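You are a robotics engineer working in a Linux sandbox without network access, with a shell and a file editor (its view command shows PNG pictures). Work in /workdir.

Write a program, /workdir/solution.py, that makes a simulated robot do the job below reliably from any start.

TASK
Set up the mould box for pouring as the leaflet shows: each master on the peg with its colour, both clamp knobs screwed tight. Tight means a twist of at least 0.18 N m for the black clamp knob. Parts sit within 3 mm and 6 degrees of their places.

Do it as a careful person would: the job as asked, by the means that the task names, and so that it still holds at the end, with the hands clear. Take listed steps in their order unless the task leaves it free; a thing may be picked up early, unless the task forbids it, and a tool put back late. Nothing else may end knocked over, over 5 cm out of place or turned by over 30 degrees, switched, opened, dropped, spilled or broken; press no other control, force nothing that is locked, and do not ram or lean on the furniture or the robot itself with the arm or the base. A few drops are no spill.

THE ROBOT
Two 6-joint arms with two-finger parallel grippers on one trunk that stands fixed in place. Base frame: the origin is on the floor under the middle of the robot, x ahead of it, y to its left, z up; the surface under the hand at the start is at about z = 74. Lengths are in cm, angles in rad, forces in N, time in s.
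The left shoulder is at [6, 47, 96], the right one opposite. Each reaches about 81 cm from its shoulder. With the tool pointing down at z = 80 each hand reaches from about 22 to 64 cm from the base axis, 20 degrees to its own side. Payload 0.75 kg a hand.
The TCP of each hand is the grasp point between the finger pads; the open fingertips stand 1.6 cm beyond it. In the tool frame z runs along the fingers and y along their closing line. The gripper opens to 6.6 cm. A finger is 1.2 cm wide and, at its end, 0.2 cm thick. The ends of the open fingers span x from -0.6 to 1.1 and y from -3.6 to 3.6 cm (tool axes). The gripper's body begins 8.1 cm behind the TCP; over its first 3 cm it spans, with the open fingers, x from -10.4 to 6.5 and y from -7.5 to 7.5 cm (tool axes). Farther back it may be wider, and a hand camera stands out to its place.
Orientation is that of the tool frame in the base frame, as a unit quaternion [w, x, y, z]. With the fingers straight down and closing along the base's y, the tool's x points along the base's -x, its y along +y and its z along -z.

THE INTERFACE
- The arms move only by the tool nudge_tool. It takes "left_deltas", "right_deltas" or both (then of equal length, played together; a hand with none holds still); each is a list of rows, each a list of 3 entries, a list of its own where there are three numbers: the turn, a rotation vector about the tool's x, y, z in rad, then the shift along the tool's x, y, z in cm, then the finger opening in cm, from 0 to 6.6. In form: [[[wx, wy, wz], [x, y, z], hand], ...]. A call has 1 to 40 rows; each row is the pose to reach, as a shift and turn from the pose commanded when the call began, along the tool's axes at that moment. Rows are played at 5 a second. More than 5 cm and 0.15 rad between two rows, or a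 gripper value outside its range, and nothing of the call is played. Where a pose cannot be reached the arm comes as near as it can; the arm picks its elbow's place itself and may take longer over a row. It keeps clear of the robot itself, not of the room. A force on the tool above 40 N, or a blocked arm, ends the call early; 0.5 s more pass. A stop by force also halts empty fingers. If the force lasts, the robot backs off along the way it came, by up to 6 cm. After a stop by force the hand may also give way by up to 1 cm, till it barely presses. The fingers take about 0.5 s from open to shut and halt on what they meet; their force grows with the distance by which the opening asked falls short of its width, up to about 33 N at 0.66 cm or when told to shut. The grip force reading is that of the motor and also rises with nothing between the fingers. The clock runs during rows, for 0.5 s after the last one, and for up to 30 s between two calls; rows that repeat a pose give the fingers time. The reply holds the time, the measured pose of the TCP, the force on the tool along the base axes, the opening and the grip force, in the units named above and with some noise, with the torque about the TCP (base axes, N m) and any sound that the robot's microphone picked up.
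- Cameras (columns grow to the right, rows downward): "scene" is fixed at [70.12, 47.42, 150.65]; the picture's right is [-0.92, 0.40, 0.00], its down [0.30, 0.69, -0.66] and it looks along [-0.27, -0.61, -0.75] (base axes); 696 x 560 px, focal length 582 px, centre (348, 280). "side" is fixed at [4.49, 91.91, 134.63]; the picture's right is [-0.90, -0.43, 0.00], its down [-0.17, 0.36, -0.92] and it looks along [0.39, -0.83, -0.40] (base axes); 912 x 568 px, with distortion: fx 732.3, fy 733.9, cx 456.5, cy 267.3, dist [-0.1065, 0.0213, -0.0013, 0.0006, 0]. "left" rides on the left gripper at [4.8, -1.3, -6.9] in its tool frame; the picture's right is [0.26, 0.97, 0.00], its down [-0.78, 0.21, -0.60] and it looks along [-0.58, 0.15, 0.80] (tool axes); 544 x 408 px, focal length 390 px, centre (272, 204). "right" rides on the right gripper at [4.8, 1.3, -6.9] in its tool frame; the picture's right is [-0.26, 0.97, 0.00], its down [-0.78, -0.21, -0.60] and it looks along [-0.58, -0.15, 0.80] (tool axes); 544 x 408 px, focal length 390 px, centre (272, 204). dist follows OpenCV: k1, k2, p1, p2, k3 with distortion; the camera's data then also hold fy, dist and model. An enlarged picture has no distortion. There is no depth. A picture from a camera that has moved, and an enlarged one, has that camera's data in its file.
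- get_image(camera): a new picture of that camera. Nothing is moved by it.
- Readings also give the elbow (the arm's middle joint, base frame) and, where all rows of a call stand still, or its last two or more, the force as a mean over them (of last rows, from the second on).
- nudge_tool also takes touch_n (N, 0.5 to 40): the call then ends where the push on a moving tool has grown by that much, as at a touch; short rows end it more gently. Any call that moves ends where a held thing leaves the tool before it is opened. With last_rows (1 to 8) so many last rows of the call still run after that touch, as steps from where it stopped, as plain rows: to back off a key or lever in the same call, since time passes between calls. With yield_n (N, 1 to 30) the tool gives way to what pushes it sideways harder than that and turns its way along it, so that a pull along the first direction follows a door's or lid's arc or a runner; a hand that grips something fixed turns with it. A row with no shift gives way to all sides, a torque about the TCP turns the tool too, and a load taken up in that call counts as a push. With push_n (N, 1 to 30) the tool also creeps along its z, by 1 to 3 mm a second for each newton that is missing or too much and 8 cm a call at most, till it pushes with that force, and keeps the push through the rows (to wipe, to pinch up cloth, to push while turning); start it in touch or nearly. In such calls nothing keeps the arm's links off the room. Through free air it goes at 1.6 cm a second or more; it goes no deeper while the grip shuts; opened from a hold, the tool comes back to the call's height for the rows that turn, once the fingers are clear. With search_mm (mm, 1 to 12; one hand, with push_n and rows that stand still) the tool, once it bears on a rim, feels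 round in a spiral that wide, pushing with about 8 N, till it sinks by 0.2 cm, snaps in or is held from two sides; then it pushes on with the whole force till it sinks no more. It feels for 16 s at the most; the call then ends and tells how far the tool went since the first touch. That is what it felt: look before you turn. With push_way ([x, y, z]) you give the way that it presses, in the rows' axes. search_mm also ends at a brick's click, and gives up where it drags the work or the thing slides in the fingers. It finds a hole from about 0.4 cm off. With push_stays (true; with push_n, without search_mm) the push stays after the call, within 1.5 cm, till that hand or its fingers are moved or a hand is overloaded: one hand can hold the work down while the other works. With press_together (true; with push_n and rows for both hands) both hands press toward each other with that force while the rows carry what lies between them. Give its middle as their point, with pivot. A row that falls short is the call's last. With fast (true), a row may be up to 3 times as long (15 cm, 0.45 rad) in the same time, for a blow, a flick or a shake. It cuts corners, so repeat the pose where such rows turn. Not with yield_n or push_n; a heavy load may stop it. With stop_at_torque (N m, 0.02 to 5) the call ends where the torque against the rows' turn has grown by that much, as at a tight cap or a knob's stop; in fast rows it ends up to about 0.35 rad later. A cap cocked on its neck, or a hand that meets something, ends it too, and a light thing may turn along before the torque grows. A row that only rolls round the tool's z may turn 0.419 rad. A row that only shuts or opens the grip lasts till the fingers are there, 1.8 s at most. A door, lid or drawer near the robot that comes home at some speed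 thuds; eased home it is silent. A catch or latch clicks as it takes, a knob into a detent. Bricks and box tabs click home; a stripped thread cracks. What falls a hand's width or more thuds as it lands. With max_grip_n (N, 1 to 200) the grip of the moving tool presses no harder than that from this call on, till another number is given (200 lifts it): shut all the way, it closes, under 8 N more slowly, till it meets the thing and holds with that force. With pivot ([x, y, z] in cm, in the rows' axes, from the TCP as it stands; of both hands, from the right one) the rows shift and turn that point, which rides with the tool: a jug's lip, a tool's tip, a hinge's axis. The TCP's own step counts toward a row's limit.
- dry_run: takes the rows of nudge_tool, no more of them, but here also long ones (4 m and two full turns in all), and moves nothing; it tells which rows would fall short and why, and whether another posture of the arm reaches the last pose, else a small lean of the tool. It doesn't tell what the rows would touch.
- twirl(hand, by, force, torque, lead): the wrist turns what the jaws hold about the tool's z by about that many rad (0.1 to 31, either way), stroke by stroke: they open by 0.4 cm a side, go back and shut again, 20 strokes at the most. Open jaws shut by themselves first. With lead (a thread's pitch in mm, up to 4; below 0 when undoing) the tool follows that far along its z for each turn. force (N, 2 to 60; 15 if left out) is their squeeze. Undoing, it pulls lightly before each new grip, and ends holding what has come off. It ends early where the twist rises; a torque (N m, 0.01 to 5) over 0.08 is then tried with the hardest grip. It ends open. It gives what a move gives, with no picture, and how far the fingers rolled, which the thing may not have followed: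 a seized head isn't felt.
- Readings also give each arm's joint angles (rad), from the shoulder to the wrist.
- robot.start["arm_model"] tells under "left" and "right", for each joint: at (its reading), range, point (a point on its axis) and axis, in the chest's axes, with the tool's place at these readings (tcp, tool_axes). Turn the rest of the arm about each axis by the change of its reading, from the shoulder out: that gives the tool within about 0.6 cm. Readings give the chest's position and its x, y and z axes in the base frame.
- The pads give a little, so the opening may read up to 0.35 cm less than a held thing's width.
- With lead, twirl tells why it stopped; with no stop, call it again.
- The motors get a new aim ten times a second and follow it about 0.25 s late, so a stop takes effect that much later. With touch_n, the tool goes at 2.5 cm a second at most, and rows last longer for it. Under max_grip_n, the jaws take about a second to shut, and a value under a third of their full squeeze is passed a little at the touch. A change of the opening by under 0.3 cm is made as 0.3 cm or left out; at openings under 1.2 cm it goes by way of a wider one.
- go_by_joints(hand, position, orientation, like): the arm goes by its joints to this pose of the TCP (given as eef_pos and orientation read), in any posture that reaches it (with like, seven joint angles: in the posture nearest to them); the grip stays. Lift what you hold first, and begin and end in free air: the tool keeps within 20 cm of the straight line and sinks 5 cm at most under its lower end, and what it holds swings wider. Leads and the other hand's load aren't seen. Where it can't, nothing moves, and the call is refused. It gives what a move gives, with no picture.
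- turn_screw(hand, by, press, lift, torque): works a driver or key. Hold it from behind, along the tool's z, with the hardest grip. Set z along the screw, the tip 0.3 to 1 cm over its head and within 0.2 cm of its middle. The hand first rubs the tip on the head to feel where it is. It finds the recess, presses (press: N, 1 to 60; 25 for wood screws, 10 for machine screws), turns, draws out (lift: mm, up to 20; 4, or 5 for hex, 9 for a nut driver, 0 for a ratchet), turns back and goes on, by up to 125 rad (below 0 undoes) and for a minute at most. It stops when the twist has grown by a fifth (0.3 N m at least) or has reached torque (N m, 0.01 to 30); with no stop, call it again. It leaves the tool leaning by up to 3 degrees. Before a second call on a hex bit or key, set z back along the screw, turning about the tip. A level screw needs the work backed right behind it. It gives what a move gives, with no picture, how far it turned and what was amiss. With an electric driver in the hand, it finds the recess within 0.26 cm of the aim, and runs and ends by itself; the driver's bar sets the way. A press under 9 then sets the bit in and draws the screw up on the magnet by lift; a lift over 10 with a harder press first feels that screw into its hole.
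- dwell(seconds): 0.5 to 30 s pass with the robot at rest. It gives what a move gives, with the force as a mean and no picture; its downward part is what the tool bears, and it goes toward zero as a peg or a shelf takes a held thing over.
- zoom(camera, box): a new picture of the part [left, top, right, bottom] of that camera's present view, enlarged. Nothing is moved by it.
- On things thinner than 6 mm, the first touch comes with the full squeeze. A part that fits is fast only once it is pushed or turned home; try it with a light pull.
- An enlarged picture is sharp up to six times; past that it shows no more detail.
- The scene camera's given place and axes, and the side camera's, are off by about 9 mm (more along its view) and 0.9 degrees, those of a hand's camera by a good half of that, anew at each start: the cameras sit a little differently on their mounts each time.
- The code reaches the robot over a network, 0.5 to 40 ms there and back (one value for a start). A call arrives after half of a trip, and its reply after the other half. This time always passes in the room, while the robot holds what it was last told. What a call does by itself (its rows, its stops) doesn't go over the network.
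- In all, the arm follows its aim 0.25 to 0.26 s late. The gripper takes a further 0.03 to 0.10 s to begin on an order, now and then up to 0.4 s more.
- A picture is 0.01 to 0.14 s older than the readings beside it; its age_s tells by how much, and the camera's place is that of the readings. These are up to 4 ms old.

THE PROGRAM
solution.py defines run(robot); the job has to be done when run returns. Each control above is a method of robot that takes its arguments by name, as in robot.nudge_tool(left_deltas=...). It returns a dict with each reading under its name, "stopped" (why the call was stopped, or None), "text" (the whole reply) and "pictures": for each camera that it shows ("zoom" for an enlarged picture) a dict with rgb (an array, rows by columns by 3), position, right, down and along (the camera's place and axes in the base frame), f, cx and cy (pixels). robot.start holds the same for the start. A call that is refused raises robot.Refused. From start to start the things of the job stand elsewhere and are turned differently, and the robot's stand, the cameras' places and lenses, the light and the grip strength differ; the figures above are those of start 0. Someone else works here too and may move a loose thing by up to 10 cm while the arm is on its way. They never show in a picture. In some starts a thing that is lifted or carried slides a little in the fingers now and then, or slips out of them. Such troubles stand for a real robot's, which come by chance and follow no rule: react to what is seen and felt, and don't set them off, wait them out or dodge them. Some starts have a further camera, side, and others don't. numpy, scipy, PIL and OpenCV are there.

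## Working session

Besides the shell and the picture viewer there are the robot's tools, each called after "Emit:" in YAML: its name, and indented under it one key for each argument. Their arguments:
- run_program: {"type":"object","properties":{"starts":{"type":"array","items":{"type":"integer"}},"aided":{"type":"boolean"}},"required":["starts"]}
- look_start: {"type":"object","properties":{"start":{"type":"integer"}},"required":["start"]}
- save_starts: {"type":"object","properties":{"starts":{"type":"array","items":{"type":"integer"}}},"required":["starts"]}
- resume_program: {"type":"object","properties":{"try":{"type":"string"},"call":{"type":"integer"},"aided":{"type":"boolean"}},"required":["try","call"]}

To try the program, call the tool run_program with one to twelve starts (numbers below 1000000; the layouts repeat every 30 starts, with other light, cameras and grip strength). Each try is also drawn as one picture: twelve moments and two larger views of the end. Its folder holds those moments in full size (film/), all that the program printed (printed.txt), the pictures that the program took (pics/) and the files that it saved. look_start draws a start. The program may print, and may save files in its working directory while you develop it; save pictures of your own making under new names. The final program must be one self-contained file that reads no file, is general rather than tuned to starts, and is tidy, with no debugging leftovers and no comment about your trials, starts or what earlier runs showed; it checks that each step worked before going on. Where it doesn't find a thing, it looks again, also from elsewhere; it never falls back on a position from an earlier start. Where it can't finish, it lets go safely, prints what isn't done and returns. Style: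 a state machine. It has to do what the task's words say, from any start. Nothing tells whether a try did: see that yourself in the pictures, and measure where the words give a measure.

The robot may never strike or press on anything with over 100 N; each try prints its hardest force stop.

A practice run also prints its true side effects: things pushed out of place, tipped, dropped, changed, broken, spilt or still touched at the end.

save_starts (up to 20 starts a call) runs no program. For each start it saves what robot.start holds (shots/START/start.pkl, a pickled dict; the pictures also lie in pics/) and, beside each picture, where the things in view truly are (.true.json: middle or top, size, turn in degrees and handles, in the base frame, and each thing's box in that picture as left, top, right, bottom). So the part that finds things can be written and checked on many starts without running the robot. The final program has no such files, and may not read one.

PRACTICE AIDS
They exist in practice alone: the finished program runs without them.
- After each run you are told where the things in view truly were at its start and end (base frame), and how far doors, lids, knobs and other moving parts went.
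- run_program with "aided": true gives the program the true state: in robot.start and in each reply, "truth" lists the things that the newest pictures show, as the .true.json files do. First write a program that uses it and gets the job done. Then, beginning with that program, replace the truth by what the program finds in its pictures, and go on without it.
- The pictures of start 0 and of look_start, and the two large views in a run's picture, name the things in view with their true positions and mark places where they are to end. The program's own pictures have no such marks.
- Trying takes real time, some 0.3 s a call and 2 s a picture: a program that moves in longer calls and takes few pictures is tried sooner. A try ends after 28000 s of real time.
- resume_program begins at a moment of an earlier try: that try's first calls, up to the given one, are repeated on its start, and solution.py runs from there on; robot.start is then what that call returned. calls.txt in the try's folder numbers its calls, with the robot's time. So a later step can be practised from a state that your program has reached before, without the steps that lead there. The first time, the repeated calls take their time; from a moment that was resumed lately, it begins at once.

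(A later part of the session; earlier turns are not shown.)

```bash
cd /workdir/dev; cat p4_arm.py p5_grasp.py p5b_find.py
```

```text
# ---------------------------------------------------------------- arms

class Chain:
    """Kinematics of one arm's six joints."""

    MOVING = [0, 1, 3, 4, 5, 6]
    HAND, SPAN = 20.0, 59.4

    def __init__(self, model, chest):
        self.rest = np.array(model['at'])[self.MOVING]
        self.low, self.high = np.array(model['range'])[self.MOVING].T
        self.points = apply(chest, np.array(model['point'])[self.MOVING])
        self.axes = unit(np.array(model['axis'])[self.MOVING]) @ chest[:3, :3].T
        self.tool = chest @ pose(model['tcp'], Rotation.from_matrix(np.array(model['tool_axes']).T).as_matrix())
        self.shoulder = self.points[1]
        self.sense = np.sign(self.axes[5] @ self.tool[:3, 2])

    def forward(self, q):
        """The tool's pose and its Jacobian."""
        T, points, axes = np.eye(4), [], []
        for point, axis, angle in zip(self.points, self.axes, q - self.rest):
            points.append(apply(T, point))
            axes.append(T[:3, :3] @ axis)
            R = turn(axis * angle)
            T = T @ pose(point - R @ point, R)
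        T = T @ self.tool
        return T, np.c_[np.cross(axes, T[:3, 3] - points), axes].T

    def near(self, T, q):
        """Joint angles for a pose, by Newton's method from q."""
        for _ in range(20):
            X, J = self.forward(q)
            step = np.linalg.solve(J, offset(T, X))
            q = q + step * min(1, 0.5 / (np.abs(step).max() + 1e-12))
            if np.abs(step).max() < 1e-5:
                break
        return q

    def stretch(self, T):
        """Distance from the shoulder to the wrist."""
        return norm(T[:3, 3] - self.HAND * T[:3, 2] - self.shoulder)

    def strain(self, T):
        """A cost that grows as the arm nears its full stretch."""
        return max(self.stretch(T) - 56, 0) ** 2 / 6

    def solve(self, T):
        """Joint angles for a pose with the elbow up and the wrist bent down, or None if it is out of reach."""
        if not 24 < self.stretch(T) < self.SPAN:
            return None
        way = T[:3, 3] - self.HAND * T[:3, 2] - self.shoulder
        home = self.points[4] - self.shoulder
        waist = wrap(np.arctan2(way[1], way[0]) - np.arctan2(home[1], home[0])) * np.sign(self.axes[0, 2])
        q = np.array([self.rest[0] + waist, 0.6, 1.2, 0.0, 1.3, 0.0])
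        X, J = self.forward(q)
        roll = J[3:, 5]
        q[5] = np.arctan2(np.cross(X[:3, 1], T[:3, 1]) @ roll, X[:3, 1] @ T[:3, 1])
        q = self.near(T, q)
        q[5] = wrap(q[5])
        fits = np.abs(offset(T, self.forward(q)[0])).max() < 1e-3 and q[4] > 0.25 and abs(q[3]) < 1.4
        return q if fits and (q > self.low + 0.05).all() and (q < self.high - 0.05).all() else None


class Setback(Exception):
    """A move or a look that did not go as planned."""


class Arm:
    """Moves one arm, making up for the friction in its joints, and takes its pictures."""

    SLACK = np.array([0.16, 0.75, 0.36, 0.22, 0.3, 0.22]) * DEG

    def __init__(self, robot, side):
        self.robot, self.side, self.sign = robot, side, 1 if side == 'left' else -1
        chest = pose(robot.start['chest position'], np.array(robot.start['chest axes']).T)
        self.chain = Chain(robot.start['arm_model'][side], chest)
        self.frame = self.focal = None
        self.mount = nominal_mount(side)
        self.zero = np.zeros(6)
        self.lag = np.zeros(6)
        self.opening = 6.6
        self.read(robot.start)

    def read(self, reply):
        w, x, y, z = reply[self.side + '_orientation']
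        T = pose(reply[self.side + '_eef_pos'], Rotation.from_quat([x, y, z, w]).as_matrix())
        self.q = self.chain.near(T, np.array(reply[self.side + '_joint angles'])[Chain.MOVING])
        self.width = reply[self.side + '_gripper_width']
        self.stopped = reply.get('stopped')
        self.blocked = 'as far as the arm can' in reply.get('text', '')
        self.reply = reply

    @property
    def T(self):
        """Where the tool truly is."""
        return self.chain.forward(self.q + self.zero)[0]

    def joints(self, T):
        q = self.chain.solve(T)
        if q is None:
            raise Setback('a pose is out of reach')
        return q - self.zero

    def within(self, T):
        """The pose, drawn toward the shoulder as far as needed to be in reach."""
        for _ in range(60):
            if self.chain.stretch(T) < Chain.SPAN - 0.05:
                break
            T = shifted(T, 0.3 * unit((self.chain.shoulder - T[:3, 3]) * [1, 1, 0]))
        return T

    def aimed(self, point, T, distance):
        """The tool, turned like T, where its camera sees a point that far off between the open fingers."""
        eye = self.mount[:3, 3]
        return shifted(T, point - apply(T, eye + distance * unit([-4.8, -eye[1], 9.5])))

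    def play(self, aims, opening=None, pressing=False, **options):
        """Commands these joint angles, one row each. lag is how far the command leads the joints."""
        self.opening = self.opening if opening is None else float(np.clip(opening, 0, 6.6))
        aims = list(self.spaced([self.q + self.lag, *aims]))
        for first in range(0, len(aims), 40):
            part = aims[first:first + 40]
            origin = inverse(self.chain.forward(self.q + self.lag)[0])
            steps = [origin @ self.chain.forward(aim)[0] for aim in part]
            rows = [[rotvec(S[:3, :3]).tolist(), S[:3, 3].tolist(), self.opening] for S in steps]
            self.read(self.robot.nudge_tool(**{self.side + '_deltas': rows}, **options))
            self.lag = part[-1] - self.q
            if self.stopped:
                self.lag = np.zeros(6)
                if 'torque' in self.stopped:
                    return
                raise Setback(self.stopped)
            if self.blocked or not pressing:
                self.lag = np.clip(self.lag, -1.2 * self.SLACK, 1.2 * self.SLACK)

    def spaced(self, aims):
        """All but the first of these joint angles, with more in between where a step is too long for a row."""
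        for a, b in zip(aims, aims[1:]):
            d = offset(self.chain.forward(b)[0], self.chain.forward(a)[0])
            count = int(max(norm(d[:3]) / 4.6, norm(d[3:]) / 0.14)) + 1
            yield from np.linspace(a, b, count + 1)[1:]

    def follow(self, path, opening=None, **options):
        """Goes through these joint angles, each command leading by the joint's slack."""
        aims, last, lag = [], self.q, self.lag
        for q in path:
            way = np.clip((q - last) / (0.3 * self.SLACK), -1, 1)
            lag = np.clip(lag + np.abs(way) * (np.sign(way) * 0.9 * self.SLACK - lag), -self.SLACK, self.SLACK)
            aims.append(q + lag)
            last = q
        self.play(aims, opening, **options)

    def line(self, *poses, speed=3.0):
        """Joint angles along straight lines through these poses; speed is in cm a row."""
        path, q, T = [], self.q + self.zero, self.T
        for goal in poses:
            if self.chain.stretch(goal) > Chain.SPAN + 0.7:
                raise Setback('a pose is out of reach')
            d = offset(goal, T)
            count = int(max(norm(d[:3]) / speed, norm(d[3:]) / (0.035 * speed))) + 1
            for k in range(1, count + 1):
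                q = self.chain.near(moved(T, d * k / count), q)
                path.append(q - self.zero)
            T = goal
        return path

    def move(self, *poses, speed=3.0, opening=None, **options):
        self.follow(self.line(*poses, speed=speed), opening, **options)

    def swing(self, T, opening=None, speed=3.6):
        """Goes to a pose by the joints, starting and ending gently."""
        way = self.joints(T) - self.q
        poses = [self.chain.forward(self.q + way * s)[0] for s in np.linspace(0, 1, 13)]
        steps = np.array([offset(a, b) for a, b in zip(poses, poses[1:])])
        count = int(12 * max(np.linalg.norm(steps[:, :3], axis=1).max() / speed,
                             np.linalg.norm(steps[:, 3:], axis=1).max() / 0.125)) + 1
        pace = np.r_[0.5, np.ones(count), 0.6, 0.25] if count > 2 else np.ones(count)
        self.follow([self.q + way * s for s in np.cumsum(pace) / pace.sum()], opening)
        if norm(offset(T, self.T)[:3]) > 3:
            raise Setback('the arm fell short')

    def settle(self, T, tolerance=0.12, tries=4):
        for _ in range(tries):
            d = offset(T, self.T)
            if norm(d[:3]) < tolerance and norm(d[3:]) < 0.7 * DEG:
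                return
            self.move(T)

    def grip(self, opening, **options):
        self.play([self.q + self.lag], opening, pressing=True, **options)

    def drag(self, T):
        """Draws a gripped thing over the table to a pose of the tool, then slackens the pull."""
        aim = T
        for _ in range(3):
            self.move(aim, speed=1.2, pressing=True)
            short = offset(T, self.T) * [1, 1, 0, 0, 0, 1]
            note('dragged', po(self.T, T), self.reply[self.side + '_force'])  #D
            if norm(short[:2]) < 0.6 and abs(short[5]) < 0.08:
                break
            aim = moved(aim, 0.6 * np.clip(short, [-3, -3, 0, 0, 0, -0.2], [3, 3, 0, 0, 0, 0.2]))
        self.play([self.q + self.lag / 2, self.q])

    def trim(self, held, goal, play, half, tries=14):
        """Lines a held part up, so that lowering the shoulder alone takes it to its goal within the given play.

        The turn about the upright counts by what it shifts at the distance half from the part's middle.
        """
        weight = np.zeros((4, 6))
        weight[:2, :3] = goal[:3, :2].T / np.array(play)[:, None]
        weight[2, 2], weight[3, 5] = 1000, half / play[1]
        for attempt in range(tries):
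            X, J = self.chain.forward(self.q + self.zero)
            part = X @ held
            J[:3] += np.cross(J[3:].T, part[:3, 3] - X[:3, 3]).T
            J, error = weight @ J, weight @ offset(goal, part)
            left = error - J[:, 1] * error[2] / J[2, 1]
            if np.hypot(left[0], abs(left[1]) + abs(left[3])) < 0.6:
                break
            # The waist moves smoothly and the wrist in jerks, so the wrist is used only where needed.
            for joints in ([0, 1], [0, 1, 4], [0, 1, 5], [0, 1, 4, 5]):
                need = np.zeros(6)
                need[joints] = np.linalg.lstsq(J[:, joints], error, rcond=None)[0]
                left = error - J @ need
                if np.hypot(left[0], abs(left[1]) + abs(left[3])) < 0.45:
                    break
            need[1] = 0
            way = np.sign(need)
            lead = np.maximum(way * self.lag + np.minimum(np.abs(need), 0.12 * DEG), np.abs(need) + 0.7 * self.SLACK)
            self.play([self.q + np.where(np.abs(need) > 0.015 * DEG, way * lead, 0.5 * self.lag)], pressing=True)
        note('trim', attempt, left)  #D

    def lower(self, depth, rows=3):
        """Lowers the tool by the shoulder alone; the other joints stay stuck."""
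        lever = self.chain.forward(self.q)[1][2, 1]
        step = np.array([0, 1, 0, 0, 0, 0]) * (-depth / lever)
        lag = np.where(step != 0, np.sign(step) * self.SLACK, 0.3 * self.lag)
        self.play([self.q + lag + step * k / rows for k in range(1, rows + 1)], pressing=True)

    def roll(self, angle):
        """Turns the tool about its own axis; the other joints stay stuck."""
        count = int(abs(angle) / 0.41) + 1
        rows = [[[0, 0, angle * k / count], [0, 0, 0], self.opening] for k in range(1, count + 1)]
        aim = self.q + self.lag + np.array([0, 0, 0, 0, 0, self.chain.sense * angle])
        self.read(self.robot.nudge_tool(**{self.side + '_deltas': rows}))
        self.lag = np.zeros(6) if self.stopped or self.blocked else aim - self.q
        if self.stopped:
            raise Setback(self.stopped)

    @property
    def rolled(self):
        """How far the tool is turned clockwise from the middle of its range."""
        return self.chain.sense * self.q[5]

    @property
    def twist(self):
        """The torque that resists a clockwise turn of the tool."""
        return -float(np.dot(self.reply[self.side + '_ft_torque'], self.chain.forward(self.q)[0][:3, 2]))

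    def look(self, point=None, zoom=1.0):
        """A picture of the hand's camera, enlarged round a point if one is given."""
        if point is None:
            picture = self.robot.get_image(camera=self.side)['pictures'][self.side]
        else:
            size = self.frame
            P = apply(inverse(self.T @ self.mount), point)
            middle = np.clip(size / 2 + self.focal * P[:2] / P[2], size / zoom / 2, size - size / zoom / 2)
            box = np.r_[middle - size / zoom / 2, middle + size / zoom / 2]
            picture = self.robot.zoom(camera=self.side, box=box.tolist())['pictures']['zoom']
        return View(picture, self.T @ self.mount, [(finger_solids(self.width), self.T)])

    def preview(self, T, opening):
        """What the camera would frame with the tool at T."""
        blank = dict(rgb=np.zeros((*self.frame[::-1], 3)), f=self.focal, cx=self.frame[0] / 2, cy=self.frame[1] / 2)
        return View(blank, T @ self.mount, [(finger_solids(opening), T)])

    def find_mount(self):
        """Finds where the camera sits on the hand, from the outline of the open fingers."""
        view = self.look()
        self.frame, self.focal = view.size, view.f
        view.T, view.fixed = nominal_mount(self.side), []
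        fingers = finger_solids(self.width)
        starts = [pose((x, y, z)) for x in (-0.6, 0, 0.6) for y in (-0.25, 0.25) for z in (-0.8, 0, 0.8)]
        fit = max((Fit([view], fingers, np.eye(4), [0.5, 0.5, 0.6, 0.006, 0.006, 0.006], reaches=(30, 14, 6, 3), start=s)
                   for s in starts), key=lambda f: f.support)
        self.mount = inverse(fit.T) @ view.T
        note('mount', self.side, offset(fit.T, np.eye(4)), fit.support)  #D
        return fit.support > 0.9


class Calibration:
    """Kalman filter for the zero errors of both arms' joints and the base's place (x, y, yaw)."""

    SLOTS = {'left': slice(0, 6), 'right': slice(6, 12)}

    def __init__(self, arms):
        self.arms = arms
        self.x, self.P = np.zeros(15), np.eye(15)
        for side, arm in arms.items():
            # The errors turn the hand by degrees but shift its fingertips by millimetres only.
            reach = arm.chain.forward(np.array([arm.chain.rest[0], 0.6, 1.2, 0.0, 1.3, 0.0]))[1][:3] / 0.6
            spread = np.diag(1 / (np.array([2, 1, 1.5, 4, 3, 3]) * DEG) ** 2)
            self.P[self.SLOTS[side], self.SLOTS[side]] = np.linalg.inv(spread + reach.T @ reach)

    def forget_base(self):
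        self.P[12:], self.P[:, 12:] = 0, 0
        self.P[12:, 12:] = np.eye(3)

    def learn(self, arm, fit):
        """Takes in a sight of the base from where the arm stands, and returns the base's pose."""
        seen = inverse(arm.T) @ fit.T
        if self.P[12, 12] > 0.9:
            self.x[12:] = *fit.T[:2, 3], yaw_of(fit.T)

        def miss(x):
            return offset(arm.chain.forward(arm.q + x[self.SLOTS[arm.side]])[0] @ seen, flat(x[12], x[13], PLATE, x[14]))

        r = miss(self.x)
        H = np.array([(miss(self.x + 1e-4 * e) - r) / 1e-4 for e in np.eye(15)]).T
        noise = 25 * np.linalg.inv(fit.information) + np.diag(np.r_[0.05, 0.05, 0.05, 0.002, 0.002, 0.002] ** 2)
        S = H @ self.P @ H.T + noise
        note('learn', arm.side, r * [1, 1, 1, 57, 57, 57], 'chi', r @ np.linalg.solve(S, r))  #D
        gain = self.P @ H.T @ np.linalg.inv(S)
        self.x -= gain @ r
        self.P -= gain @ H @ self.P
        for side, each in self.arms.items():
            each.zero = self.x[self.SLOTS[side]].copy()
        return flat(self.x[12], self.x[13], PLATE, self.x[14])




# ---------------------------------------------------------------- parts and grasps

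DOWN = pose(R=np.diag([-1.0, 1.0, -1.0]))
TIP = np.array([0.35, 0.0, 1.6])
ROUND = np.arange(24) * 15 * DEG

Kind = collections.namedtuple('Kind', 'width grip entry half play drop turns')
Kind.__doc__ = """width, grip: opening and squeeze of the fingers on the part; entry: its rise above the seat where it
meets its guide; half: how far from its middle the guides are; play: how far off it still enters, along and across; drop: how far it may slide home by itself;
turns: the turns about the upright that leave it the same."""

KINDS = {
    'grey master': Kind(2.35, 200, PEG_TOP, 0, (0.12, 0.12), 0, ROUND),
    'yellow master': Kind(2.25, 200, PEG_TOP, 0, (0.12, 0.12), 0, ROUND),
    'red master': Kind(2.28, 200, PEG_TOP, 0, (0.12, 0.12), 0, ROUND),
    'long wall': Kind(0.5, 200, POST_TOP, 5.3, (0.11, 0.075), 2.0, (0, np.pi)),
    'short wall': Kind(0.5, 200, POST_TOP, 3.1, (0.11, 0.075), 2.0, (0, np.pi)),
    'cross': Kind(5.0, 200, ROD_TOP - WALL_TOP, ROD_X, (0.09, 0.09), 0, (0, np.pi)),
    'knob': Kind(2.9, 200, ROD_TOP - CROSS_TOP, 0, (0.1, 0.1), 0, ROUND),
    'cup': Kind(4.2, 10, 1.17, 0, (0.12, 0.12), 0, ROUND),
}

# The leaflet's steps: which part goes where in the base's frame.
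STEPS = [
    ('grey master', flat(-PEG_X, 0, 0)), ('yellow master', flat(PEG_X, 0, 0)), ('red master', flat(0, 0, 0)),
    ('long wall', flat(0, LONG_SLOT, 0)), ('long wall', flat(0, -LONG_SLOT, 0)),
    ('short wall', flat(SHORT_SLOT, 0, 0, np.pi / 2)), ('short wall', flat(-SHORT_SLOT, 0, 0, np.pi / 2)),
    ('cross', flat(0, 0, WALL_TOP)),
    ('knob', flat(ROD_X, 0, CROSS_TOP)), ('knob', flat(-ROD_X, 0, CROSS_TOP)),
    ('cup', flat(0, 0, CROSS_TOP - 1.17)),
]


def tool(p=(0, 0, 0), yaw=0.0, pitch=0.0, roll=0.0, deeper=0.0):
    """The tool with its fingertips at p, or that much deeper along the fingers."""
    lean = pose(R=turn([roll, 0, 0]) @ turn([0, -pitch, 0]))
    return flat(*p, yaw) @ lean @ DOWN @ pose(deeper * UP - TIP)


def back(T, distance):
    return T @ pose(-distance * UP)


def hand(T, opening):
    return finger_solids(round(min(opening, 6.6), 1)) + HAND_BODY, T


def lowest(bodies):
    return min((solid.points @ T[2, :3]).min() + T[2, 3] for solids, T in bodies for solid in solids)


@functools.lru_cache(maxsize=None)
def grasps(kind):
    """Ways to hold a part: (cost, the tool's pose in the part's frame)."""
    if 'master' in kind:
        height = 1.4 if 'yellow' in kind else 0.95
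        return [(abs(pitch) / 10, tool((0, 0, height), yaw, pitch * DEG, deeper=0.35))
                for yaw in ROUND for pitch in (0, 12, -12, 25, -25)]
    if 'wall' in kind:
        return [(abs(pitch) / 12 + abs(x) / 3 + (2.2 - depth), tool((x, 0, WALL_TOP - depth), yaw, pitch * DEG))
                for yaw in (0, np.pi) for pitch in (0, 12, -12, 24, -24, 35, -35)
                for x in ((0, 1.3, -1.3, 2.6, -2.6) if 'long' in kind else (0, 1.3, -1.3)) for depth in (2.2, 1.5)]
    if kind == 'cross':
        # In two opposite inner corners, so that it hangs in balance.
        return [(abs(pitch) / 8, tool((0, 0, 0.78), yaw * DEG, pitch * DEG, deeper=1.05))
                for yaw in (41.4, -41.4, 138.6, -138.6) for pitch in (0, 6, -6, 12, -12, 18, -18, 25, -25)]
    if kind == 'knob':
        return [(0, tool((0, 0, 0.35), yaw + np.pi / 2) @ pose((0.28, 0, 0))) for yaw in ROUND[::4]]
    return [(abs(pitch) / 10, tool((0, 0, 3.0), yaw, pitch * DEG, deeper=0.7)) for yaw in ROUND for pitch in (0, 12, -12, 25, -25)]


# ---------------------------------------------------------------- finding things

# How each part can come to rest, as its tilt in degrees.
RESTS = {'grey master': (0, 100), 'yellow master': (0, 90), 'red master': (0, 96), 'long wall': (0, 90),
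         'short wall': (0, 90), 'cross': (0,), 'knob': (0, 180, 90), 'cup': (0, 180, 63)}
SPOTS = [(56, -9), (56, 9), (56, 27), (56, -27), (56, -45), (56, 45), (38, -18), (38, 18), (36, 0), (36, -38), (36, 38),
         (24, -16), (24, 16), (45, -58), (45, 58)]


def middle(kind):
    return np.array([0, 0, max(s.high[2] for s in SHAPES[kind]) / 2])


def spread_of(kind, T, shift, rise, tilt, spin):
    """Covariance of a part's pose; a round part has no spin to find, and a standing wall may lean."""
    axis = np.outer(T[:3, 2], T[:3, 2])
    spin = spin if KINDS[kind].half or kind == 'knob' else 1e-3
    P = np.diag(np.square([shift, shift, rise, 0, 0, 0]))
    P[3:, 3:] = tilt ** 2 * (np.eye(3) - axis) + spin ** 2 * axis
    if 'wall' in kind and abs(T[2, 2]) > 0.9:
        P[3:, 3:] += 0.05 ** 2 * np.outer(T[:3, 0], T[:3, 0])
    return P


def search(view, kind, point, radius, tilts, others):
    """The best fit of a part that rests near a point, or None if none is convincing."""
    solids, fits = SHAPES[kind], []
    for tilt in tilts:
        T = pose(R=turn([tilt * DEG, 0, 0]))
        floor = TRAY + 0.9 * (kind == 'cross')
        T = shifted(T, np.r_[point[:2] - apply(T, middle(kind))[:2], floor - lowest([(solids, T)])])
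        period = np.pi if KINDS[kind].half else 2 * np.pi if tilt % 180 else np.pi / 3 if kind == 'knob' else 0.1
        for start in sweep(view, solids, T, radius, np.arange(0, period - 0.01, np.pi / 18), 2, 0.3):
            fit = Fit([view], solids, start, spread_of(kind, start, 1, 0.5, 0.2 if tilt % 180 else 0.02, 0.2), others, (12, 6, 3, 3))
            if fit.support < 0.68 or fit.count < 15:
                continue
            plain, colour = filling(view, solids, fit.T, others)
            ends = [fit.hits[side * fit.points[:, 0] > solids[0].high[0] - 0.05] for side in (-1, 1) if KINDS[kind].half]
            whole = all(len(hits) < 4 or hits.mean() > 0.4 for hits in ends)
            note('  search', kind, tilt, pr(fit.T)[[0, 1, 2, 5]], fit.support, fit.count, plain, colour, whole)  #D
            if whole and plain > 0.85 and colour > 0.25 and clearance([(solids, fit.T)], others) > -0.4:
                fits.append(fit)
    return max(fits, key=lambda f: f.support, default=None)


def search_base(view, solids, point, others=()):
    """The best fit of the base anywhere near a point, or None."""
    spread = [1, 1, 1, 0.03, 0.03, 0.1]
    starts = sweep(view, solids, flat(*point[:2], PLATE), 13, np.arange(24) * np.pi / 24, 4)
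    best = max((Fit([view], solids, T, spread, others, WIDE) for T in starts), key=lambda f: f.support * min(f.count, 150), default=None)
    if best is None:
        return None
    # Only the pegs' colours tell one end from the other.
    ends = view.project(apply(best.T, [(x + np.cos(a), np.sin(a), 0.1) for x in (PEG_X, -PEG_X) for a in ROUND]))[0]
    x, y = np.clip(ends.round().astype(int), 0, view.size - 1).T
    yellow = view.coloured('yellow')[y, x].reshape(2, -1).mean(1)
    note('  search base', pr(best.T), best.support, best.count, yellow)  #D
    if abs(yellow[0] - yellow[1]) < 0.15:
        return None
    best = Fit([view], solids, best.T @ flat(0, 0, 0, np.pi * (yellow[1] > yellow[0])), spread, others, WIDE)
    return best if best.support > 0.7 and best.count > 100 else None
```

```bash
cd /workdir/dev; cat p6_job.py d_debug.py
```

```text
# ---------------------------------------------------------------- the workbench

STATION = np.array([28.6, -0.3])
CRUISE = 84.5
BASE = SHAPES['base']
PLATFORM = [block('finger', (-30, 17), (-70, 70), (TABLE, 83.3)), block('finger', (-30, 9.6), (-70, 70), (83.3, 110))], np.eye(4)


class Thing:
    """A part, its pose as last seen and, while it is held, its arm and its pose in the tool frame."""

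    def __init__(self, kind, T):
        self.kind, self.T = kind, T
        self.arm = self.held = self.taken_from = None
        self.placed = False
        self.turned = 0.0

    @property
    def body(self):
        return SHAPES[self.kind], self.arm.T @ self.held if self.arm else self.T


class Bench:
    """What is known of the things on the table, and the looks, plans and moves that the states are made of."""

    def __init__(self, robot):
        self.arms = {side: Arm(robot, side) for side in ('left', 'right')}
        self.calibration = Calibration(self.arms)
        self.base = None
        self.loose = []
        self.done = set()
        self.step = self.thing = self.seat = self.rise = None
        self.missed = []

    def other(self, arm):
        return self.arms['left' if arm.side == 'right' else 'right']

    def load(self, arm):
        return self.thing if self.thing and self.thing.arm is arm else None

    def holds(self):
        width = self.thing.arm.width
        return width > 0.12 and abs(width + 0.1 - KINDS[self.thing.kind].width) < 0.5

    def missing(self):
        """The kinds of part that are still to be fitted and whose place is not known."""
        wanted = collections.Counter(kind for k, (kind, _) in enumerate(STEPS) if k not in self.done)
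        return list(wanted - collections.Counter(t.kind for t in self.loose))

    def box(self, B=None):
        """The base and the parts that are in place."""
        B = self.base if B is None else B
        return [(BASE, B)] + [(SHAPES[STEPS[k][0]], B @ STEPS[k][1]) for k in sorted(self.done)]

    def assembly(self):
        """The base and the parts in place as one body."""
        return BASE + [solid.moved(STEPS[k][1], 0.2) for k in sorted(self.done) for solid in SHAPES[STEPS[k][0]]]

    def around(self, thing=None):
        return [t.body for t in self.loose if t is not thing] + self.box()

    def goal(self, rise, aside=(0, 0)):
        """The tool's pose for the held part that far over its seat."""
        return self.base @ self.seat @ pose([*aside, rise]) @ inverse(self.thing.held)

    def progress(self):
        """The current part's pose relative to its seat."""
        return inverse(self.base @ self.seat) @ self.thing.body[1]

    # ------------------------------------------------------------ moving about

    def raised(self, arm, T):
        """The pose, lifted so that the hand and its load pass over everything on the table."""
        thing = self.load(arm)
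        bodies = [hand(T, 6.6)] + ([(SHAPES[thing.kind], T @ thing.held)] if thing else [])
        return arm.within(shifted(T, max(CRUISE - lowest(bodies), 0) * UP))

    def travel(self, arm, T, opening=6.6):
        start, end = self.raised(arm, arm.T), self.raised(arm, T)
        if start[2, 3] > arm.T[2, 3] + 0.5:
            arm.move(start)
        arm.swing(end, None if self.load(arm) else opening)
        if end[2, 3] > T[2, 3] + 0.1:
            arm.move(T)

    def park(self, arm):
        T = tool((33, 36 * arm.sign, 94))
        if norm(offset(T, arm.T)[:3]) > 3:
            self.travel(arm, T)

    def make_room(self, arm, T):
        """Parks the other arm if it is near the place where this one is to go."""
        other = self.other(arm)
        if arm.sign * (T[1, 3] - other.T[1, 3]) < 22 or arm.sign * T[1, 3] < 4:
            self.park(other)

    def watch(self, worker, part, grasp, distance):
        """Puts the other arm's camera beside the base where it sees most of a part, clear of the hand at work."""
        arm, working, options = self.other(worker), hand(part[1] @ grasp, 3.0), []
        for yaw, pitch in itertools.product((1.0, 1.3, 1.6, 1.9, 2.2, 2.5), (0.35, 0.55)):
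            T = arm.aimed(self.base[:3, 3] + 3.5 * UP, tool(yaw=-arm.sign * yaw, pitch=pitch), distance)
            own = hand(T, 6.6)
            if arm.chain.solve(T) is not None and lowest([own]) > CRUISE and clearance([own], [working]) > 2.9:
                count = len(Outline(arm.preview(T, 6.6), *part, self.box() + [working], spacing=2).points)
                options.append((count * (1.2 if norm(offset(T, arm.T)[:3]) < 2 else 1), T))
        if not options:
            raise Setback('no place to watch the base from')
        T = max(options, key=lambda o: o[0])[1]
        if norm(offset(T, arm.T)[:3]) > 2:
            if worker.sign * (worker.T[1, 3] - self.base[1, 3]) < 4:
                self.park(worker)
            self.travel(arm, T)

    # ------------------------------------------------------------ seeing

    def overlook(self, point, distance=38):
        """A picture of the table round a point, by the arm that is better placed."""
        options, point = [], np.r_[point[:2], TABLE + 1]
        for arm, share, pitch in itertools.product(self.arms.values(), (0.5, 1, 0), (0, 0.2, -0.2, 0.4, -0.4, -0.6)):
            way = point - arm.chain.shoulder
            T = arm.aimed(point, tool(yaw=share * np.arctan2(way[1], way[0]), pitch=pitch), distance)
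            if T[0, 3] > 22 and arm.chain.solve(T) is not None:
                options.append((norm(way) / 15 + abs(pitch) + abs(share - 0.5) + arm.chain.strain(T), arm, T))
        if not options:
            return None
        _, arm, T = min(options, key=lambda o: o[0])
        self.make_room(arm, T)
        self.travel(arm, T)
        return arm.look()

    def see_base(self, view, others=()):
        """Fits the base in a picture, searching round its last known place if need be."""
        solids = self.assembly()
        fit = Fit([view], solids, self.base, [1, 1, 1, 0.03, 0.03, 0.1], others, WIDE)
        if fit.support < 0.75:
            starts = sweep(view, solids, self.base, 11, np.arange(-5, 6) * 0.12)
            fit = max([fit] + [Fit([view], solids, T, [1, 1, 1, 0.03, 0.03, 0.1], others, WIDE) for T in starts], key=lambda f: f.support)
        note('base', fit.support, fit.count, po(fit.T, self.base)); show('base', view, [(solids, fit.T), *others])  #D
        return fit if fit.support > 0.6 else None

    def learn(self, arm):
        """Looks at the base, and learns from it where the base and the hand truly are."""
        fit = self.see_base(arm.look())
        if fit:
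            self.base = self.calibration.learn(arm, fit)
        return fit is not None

    def see(self, arm, thing):
        """Looks at a loose part where it was last seen; tells whether it is still there."""
        view, solids, others = arm.look(), SHAPES[thing.kind], self.around(thing)
        tilt = 0.01 if abs(thing.T[2, 2]) > 0.98 else 0.1
        spread = spread_of(thing.kind, thing.T, 1, 0.3, tilt, 0.1)
        fits = [Fit([view], solids, thing.T, spread, others, WIDE)]
        if fits[0].support < 0.7:
            fits += [Fit([view], solids, T, spread, others, WIDE) for T in sweep(view, solids, thing.T, 2.5)]
        fit = max(fits, key=lambda f: f.support)
        note('see', thing.kind, fit.support, fit.count, po(fit.T, thing.T)); show(thing.kind, view, [(solids, fit.T), *others])  #D
        if fit.support > 0.5:
            thing.T = fit.T
        return fit.support > 0.5

    def fit_held(self, views, others, spread):
        """Fits the current part near where it should be, or farther off if it has slid in the fingers."""
        thing = self.thing
        solids, guess = thing.body
        fit = Fit(views, solids, guess, spread, others, WIDE)
        if thing.arm and fit.support < 0.75:
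            axes = np.kron(np.eye(2), thing.arm.T[:3, :3])
            slide = spread + axes @ np.diag(np.square([0.5, 0.05, 0.5, 0.003, 0.15, 0.003])) @ axes.T
            slid = Fit(views, solids, guess, slide, others, (30, *WIDE))
            note('  slid?', fit.support, slid.support, po(slid.T, fit.T))  #D
            if slid.support > fit.support + 0.12:
                return slid
        return fit

    def sight(self, arm):
        """Finds the base from both hands at once, and returns both views in the working hand's reckoning."""
        watcher, part = self.other(arm), self.thing.body
        far, near = watcher.look(self.base[:3, 3] + 3.5 * UP, 1.6), arm.look()
        far.fixed += [hand(arm.T, arm.width)]
        seen = self.see_base(far, [part])
        if seen is None:
            raise Setback('the base is not where it was')
        base = Fit([near], self.assembly(), seen.T, [0.15, 0.15, 0.15, 0.005, 0.005, 0.005], [part], WIDE)
        self.base = base.T if base.support > 0.6 else seen.T
        note('near base', base.support, base.count, po(base.T, seen.T))  #D
        far.T = self.base @ inverse(seen.T) @ far.T
        far.fixed[0] = far.fixed[0][0], self.base @ inverse(seen.T) @ watcher.T
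        return far, near

    def measure(self, arm, spread):
        """Finds the base and the current part from both hands at once; tells whether the part was seen."""
        thing, (far, near) = self.thing, self.sight(arm)
        fit = self.fit_held([far, near], self.box(), spread)
        note('measure', thing.kind, fit.support, fit.count, po(fit.T, thing.body[1]))  #D
        show('far', far, [(SHAPES[thing.kind], fit.T), *self.box()]); show('near', near, [(SHAPES[thing.kind], fit.T), *self.box()])  #D
        if fit.support > 0.35:
            thing.T = fit.T
            thing.held = inverse(arm.T) @ fit.T
        return fit.support > 0.35

    # ------------------------------------------------------------ planning

    def seats(self, arm, kind, grasp):
        """Ways to bring a part, held so, to its seat: (cost, the part's pose in the base's frame, rise at release)."""
        found = []
        for yaw in KINDS[kind].turns:
            seat = STEPS[self.step][1] @ flat(0, 0, 0, yaw)
            T = self.base @ seat @ grasp
            q = arm.chain.solve(shifted(T, (KINDS[kind].entry + 1) * UP))
            if q is None:
                continue
            for rise in np.arange(0, KINDS[kind].drop + 0.1, 0.5):
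                body = hand(shifted(T, rise * UP), KINDS[kind].width + 0.7)
                gap = min(clearance([body], self.around(self.thing) + [PLATFORM]), lowest([body]) - PLATE + 0.2)
                if gap > 0.25:
                    blind = 0.0 if KINDS[kind].half else max(-(seat @ grasp)[:2, 0] @ seat[:2, 3], 0) / 4
                    cost = 0.6 * rise + 0.6 / gap + 0.2 * abs(q[5]) + 0.1 * abs(q[5] - arm.q[5]) + blind + arm.chain.strain(T)
                    found.append((cost, seat, rise))
                    break
        return found

    def plan(self, thing):
        """The best arm, grasp and sideways lean for taking a part to its seat, or None."""
        kind, options, plans, seating = KINDS[thing.kind], [], [], {}
        for arm in self.arms.values():
            for cost, grasp in grasps(thing.kind):
                for lean in (0, 4, -4, 8, -8, 12, -12, 16, -16) if 'wall' in thing.kind else (0,):
                    grip = pose(apply(grasp, TIP))
                    leaning = grip @ pose(R=turn([lean * DEG, 0, 0])) @ inverse(grip) @ grasp
                    T = thing.T @ leaning
                    if T[2, 2] < -0.5 and arm.chain.stretch(shifted(T, 5 * UP)) < Chain.SPAN:
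                        tried = sum(norm(offset(T, X) * [0.2, 0.2, 0.2, 1, 1, 1]) < 0.4 for X in self.missed)
                        options.append((cost + abs(lean) / 3 + arm.chain.strain(T) + 2 * tried, arm, grasp, leaning))
        for cost, arm, grasp, leaning in sorted(options, key=lambda o: o[0]):
            if plans and cost + 1 > min(p[0] for p in plans):
                break
            T = thing.T @ leaning
            q = arm.chain.solve(T)
            if q is None or lowest([hand(T, 6.6)]) < TABLE + 0.05:
                continue
            gap = clearance([hand(back(T, d), kind.width + 1.6) for d in (0, 3)], self.around(thing) + [PLATFORM])
            if gap > 0.2:
                alike = arm.side, *(grasp if kind.half else grasp[2]).round(2).flat
                if alike not in seating:
                    seating[alike] = min((s[0] for s in self.seats(arm, thing.kind, grasp)), default=None)
                if seating[alike] is not None:
                    plans.append((cost + 0.6 / gap + 0.3 * abs(q[5]) + seating[alike], arm, grasp, leaning))
        return min(plans, key=lambda p: p[0])[1:] if plans else None

    def within_reach(self):
        """Whether each seat lies in reach of the arm on whose side its part waits."""
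        for kind, seat in STEPS:
            arm = self.arms['right' if kind in ('cross', 'knob', 'cup') else 'left']
            if arm.chain.stretch(tool(apply(self.base @ seat, [0, 0, 6 if 'wall' in kind else 3]))) > Chain.SPAN - 0.5:
                return False
        return -1.7 < self.base[0, 3] - STATION[0] < 3

    def plan_drag(self):
        """The arm, its grasp on a post and the base's poses on the way to the station."""
        B, options = self.base, []
        askew = wrap(yaw_of(B) + 0.2, np.pi)
        goals = [flat(*STATION, PLATE, yaw_of(B) - askew + np.clip(askew, -0.15, 0.15))]
        if B[0, 3] > STATION[0] + 3:
            goals.insert(0, flat(STATION[0] + 1, B[1, 3], PLATE, yaw_of(B)))
        for arm, sx, sy, k, pitch in itertools.product(self.arms.values(), (-1, 1), (-1, 1), range(4), (0, 0.2, -0.2, 0.4, -0.4, 0.6, -0.6)):
            grasp = tool((5.9 * sx, 3.68 * sy, 2.6), k * np.pi / 2, pitch)
            count, last = -1, None
            for G in [B] + goals:
                q = arm.chain.solve(shifted(G @ grasp, 5 * UP))
                if q is None or (last is not None and abs(q[5] - last[5]) > 2.6) or clearance([hand(G @ grasp, 3.2)], [PLATFORM]) < 0.5:
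                    break
                count, last = count + 1, q
            if count > 0 and clearance([hand(grasp, 3.2)], self.box(np.eye(4))) > 0.25:
                lever, way = apply(B @ grasp, TIP)[:2] - B[:2, 3], unit(goals[0][:2, 3] - B[:2, 3])
                trailing = -0.4 * lever @ way if len(goals) > 1 else 0
                options.append((-3 * count + 3 * abs(pitch) + trailing, arm, grasp, goals[:count]))
        if not options:
            raise Setback('no grasp on the base')
        return min(options, key=lambda o: o[0])[1:]
import pickle, time
np.set_printoptions(precision=2, suppress=True, linewidth=220)
CLOCK = [0.0, 0, 0]; LAGS = []
def note(*a):
    with open('log.txt', 'a') as f:
        print(f'{CLOCK[0]:6.1f}', *[round(float(x), 3) if isinstance(x, (float, np.floating)) else x for x in a], file=f)
def show(name, view, bodies=(), extra=None):
    CLOCK[1] += 1
    im = np.clip(view.rgb, 0, 255).astype(np.uint8)[:, :, ::-1].copy()
    bodies = list(bodies)
    for k, (S, T) in enumerate(bodies):
        o = Outline(view, S, T, bodies[:k] + bodies[k + 1:], spacing=6)
        if not len(o.points) or k > 3: continue
        o.search(3); g, m, _ = o.match(T, 1.2)
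        for u, gg, mm in zip(o.pixel, g, m):
            cv2.circle(im, tuple(np.round(u * 8).astype(int)), 7, (0, 255, 0) if abs(gg) < 1.5 and mm > .08 else (255, 0, 255), -1, cv2.LINE_AA, 3)
    f = f'v{CLOCK[1]:03d}_{name.replace(" ", "_")}'
    cv2.imwrite(f + '.jpg', im, [cv2.IMWRITE_JPEG_QUALITY, 90])
    d = {k: v for k, v in view.__dict__.items() if k not in ('rgb', 'fixed', 'logs', 'hidden')}
    pickle.dump(dict(view=d, rgb=view.rgb.astype(np.uint8), poses=[T for S, T in bodies], extra=extra,
                     fixed=[([(s.material, s.points, s.weight) for s in S], T) for S, T in view.fixed]), open(f + '.pkl', 'wb'))
class Spy:
    def __init__(self, robot):
        self.seen = {}; self.robot = robot; self.start = robot.start; self.Refused = robot.Refused; self.truth = robot.start.get('truth'); CLOCK[0] = robot.start.get('time', 0)
    def __getattr__(self, name):
        def call(**k):
            r = getattr(self.robot, name)(**k); CLOCK[2] += 1
            if r.get('time') is not None: CLOCK[0] = r['time']
            if r.get('truth'): self.truth = r['truth']
            if r.get('stopped'): note('STOPPED', name, r['stopped'])
            for line in r.get('text', '').split('\n'):
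                if not line.startswith(('left_', 'right_', 'time', 'chest', 'stop', 'stops')) and 'joints allow' not in line and name not in ('zoom', 'get_image') and line.strip(): note('TEXT', line[:400])
            return r
        return call
    def true(self, name, i=0):
        if not self.truth: return np.eye(4)
        self.get_image(camera='scene')
        t = [t for t in self.truth if all(w in t['name'] for w in name.split())]
        if not t: return np.eye(4)
        t = t[i]
        return flat(*t['centre'][:2], t['foot_top_z'][0] + 1.4 * (name == 'base'), t['yaw'] * DEG)
    def all(self):
        self.get_image(camera='scene'); out = []
        for t in self.truth:
            self.seen[t['name'] + str(sum(u['name'] == t['name'] for u in out))] = t; out.append(t)
        return [(k, flat(*t['centre'][:2], t['foot_top_z'][0], t['yaw'] * DEG)) for t in out for k in KINDS if all(w in t['name'] for w in k.split())]
    def nearest(self, kind, T):
        c = apply(T, middle(kind)); t = min((t for t in self.truth or [] if all(w in t['name'] for w in kind.split())), key=lambda t: norm(t['centre'] - c), default=None)
        return t and (t['centre'] - c, t.get('size'))
    def miss(self, kind, seat):
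        if not self.truth: return None
        A = self.all(); t = [t for t in self.truth if 'base' in t['name']]
        if not t: return None
        t = t[0]; S = flat(*t['centre'][:2], PLATE, t['yaw'] * DEG) @ seat
        return min((pr(inverse(S) @ T) for k, T in A if k == kind), key=lambda d: norm(d[:3]), default=None)
def debug_robot(robot):
    global ROBOT
    ROBOT = Spy(robot); return ROBOT
def debug_save(state):
    note(f'== {state.__name__} call {CLOCK[2]} cpu {time.process_time():.0f} v{CLOCK[1] + 1}')
def pr(T): return np.r_[T[:3, 3], rotvec(T[:3, :3]) / DEG]
def po(A, B): return offset(A, B) * [1, 1, 1, 57.3, 57.3, 57.3]
```

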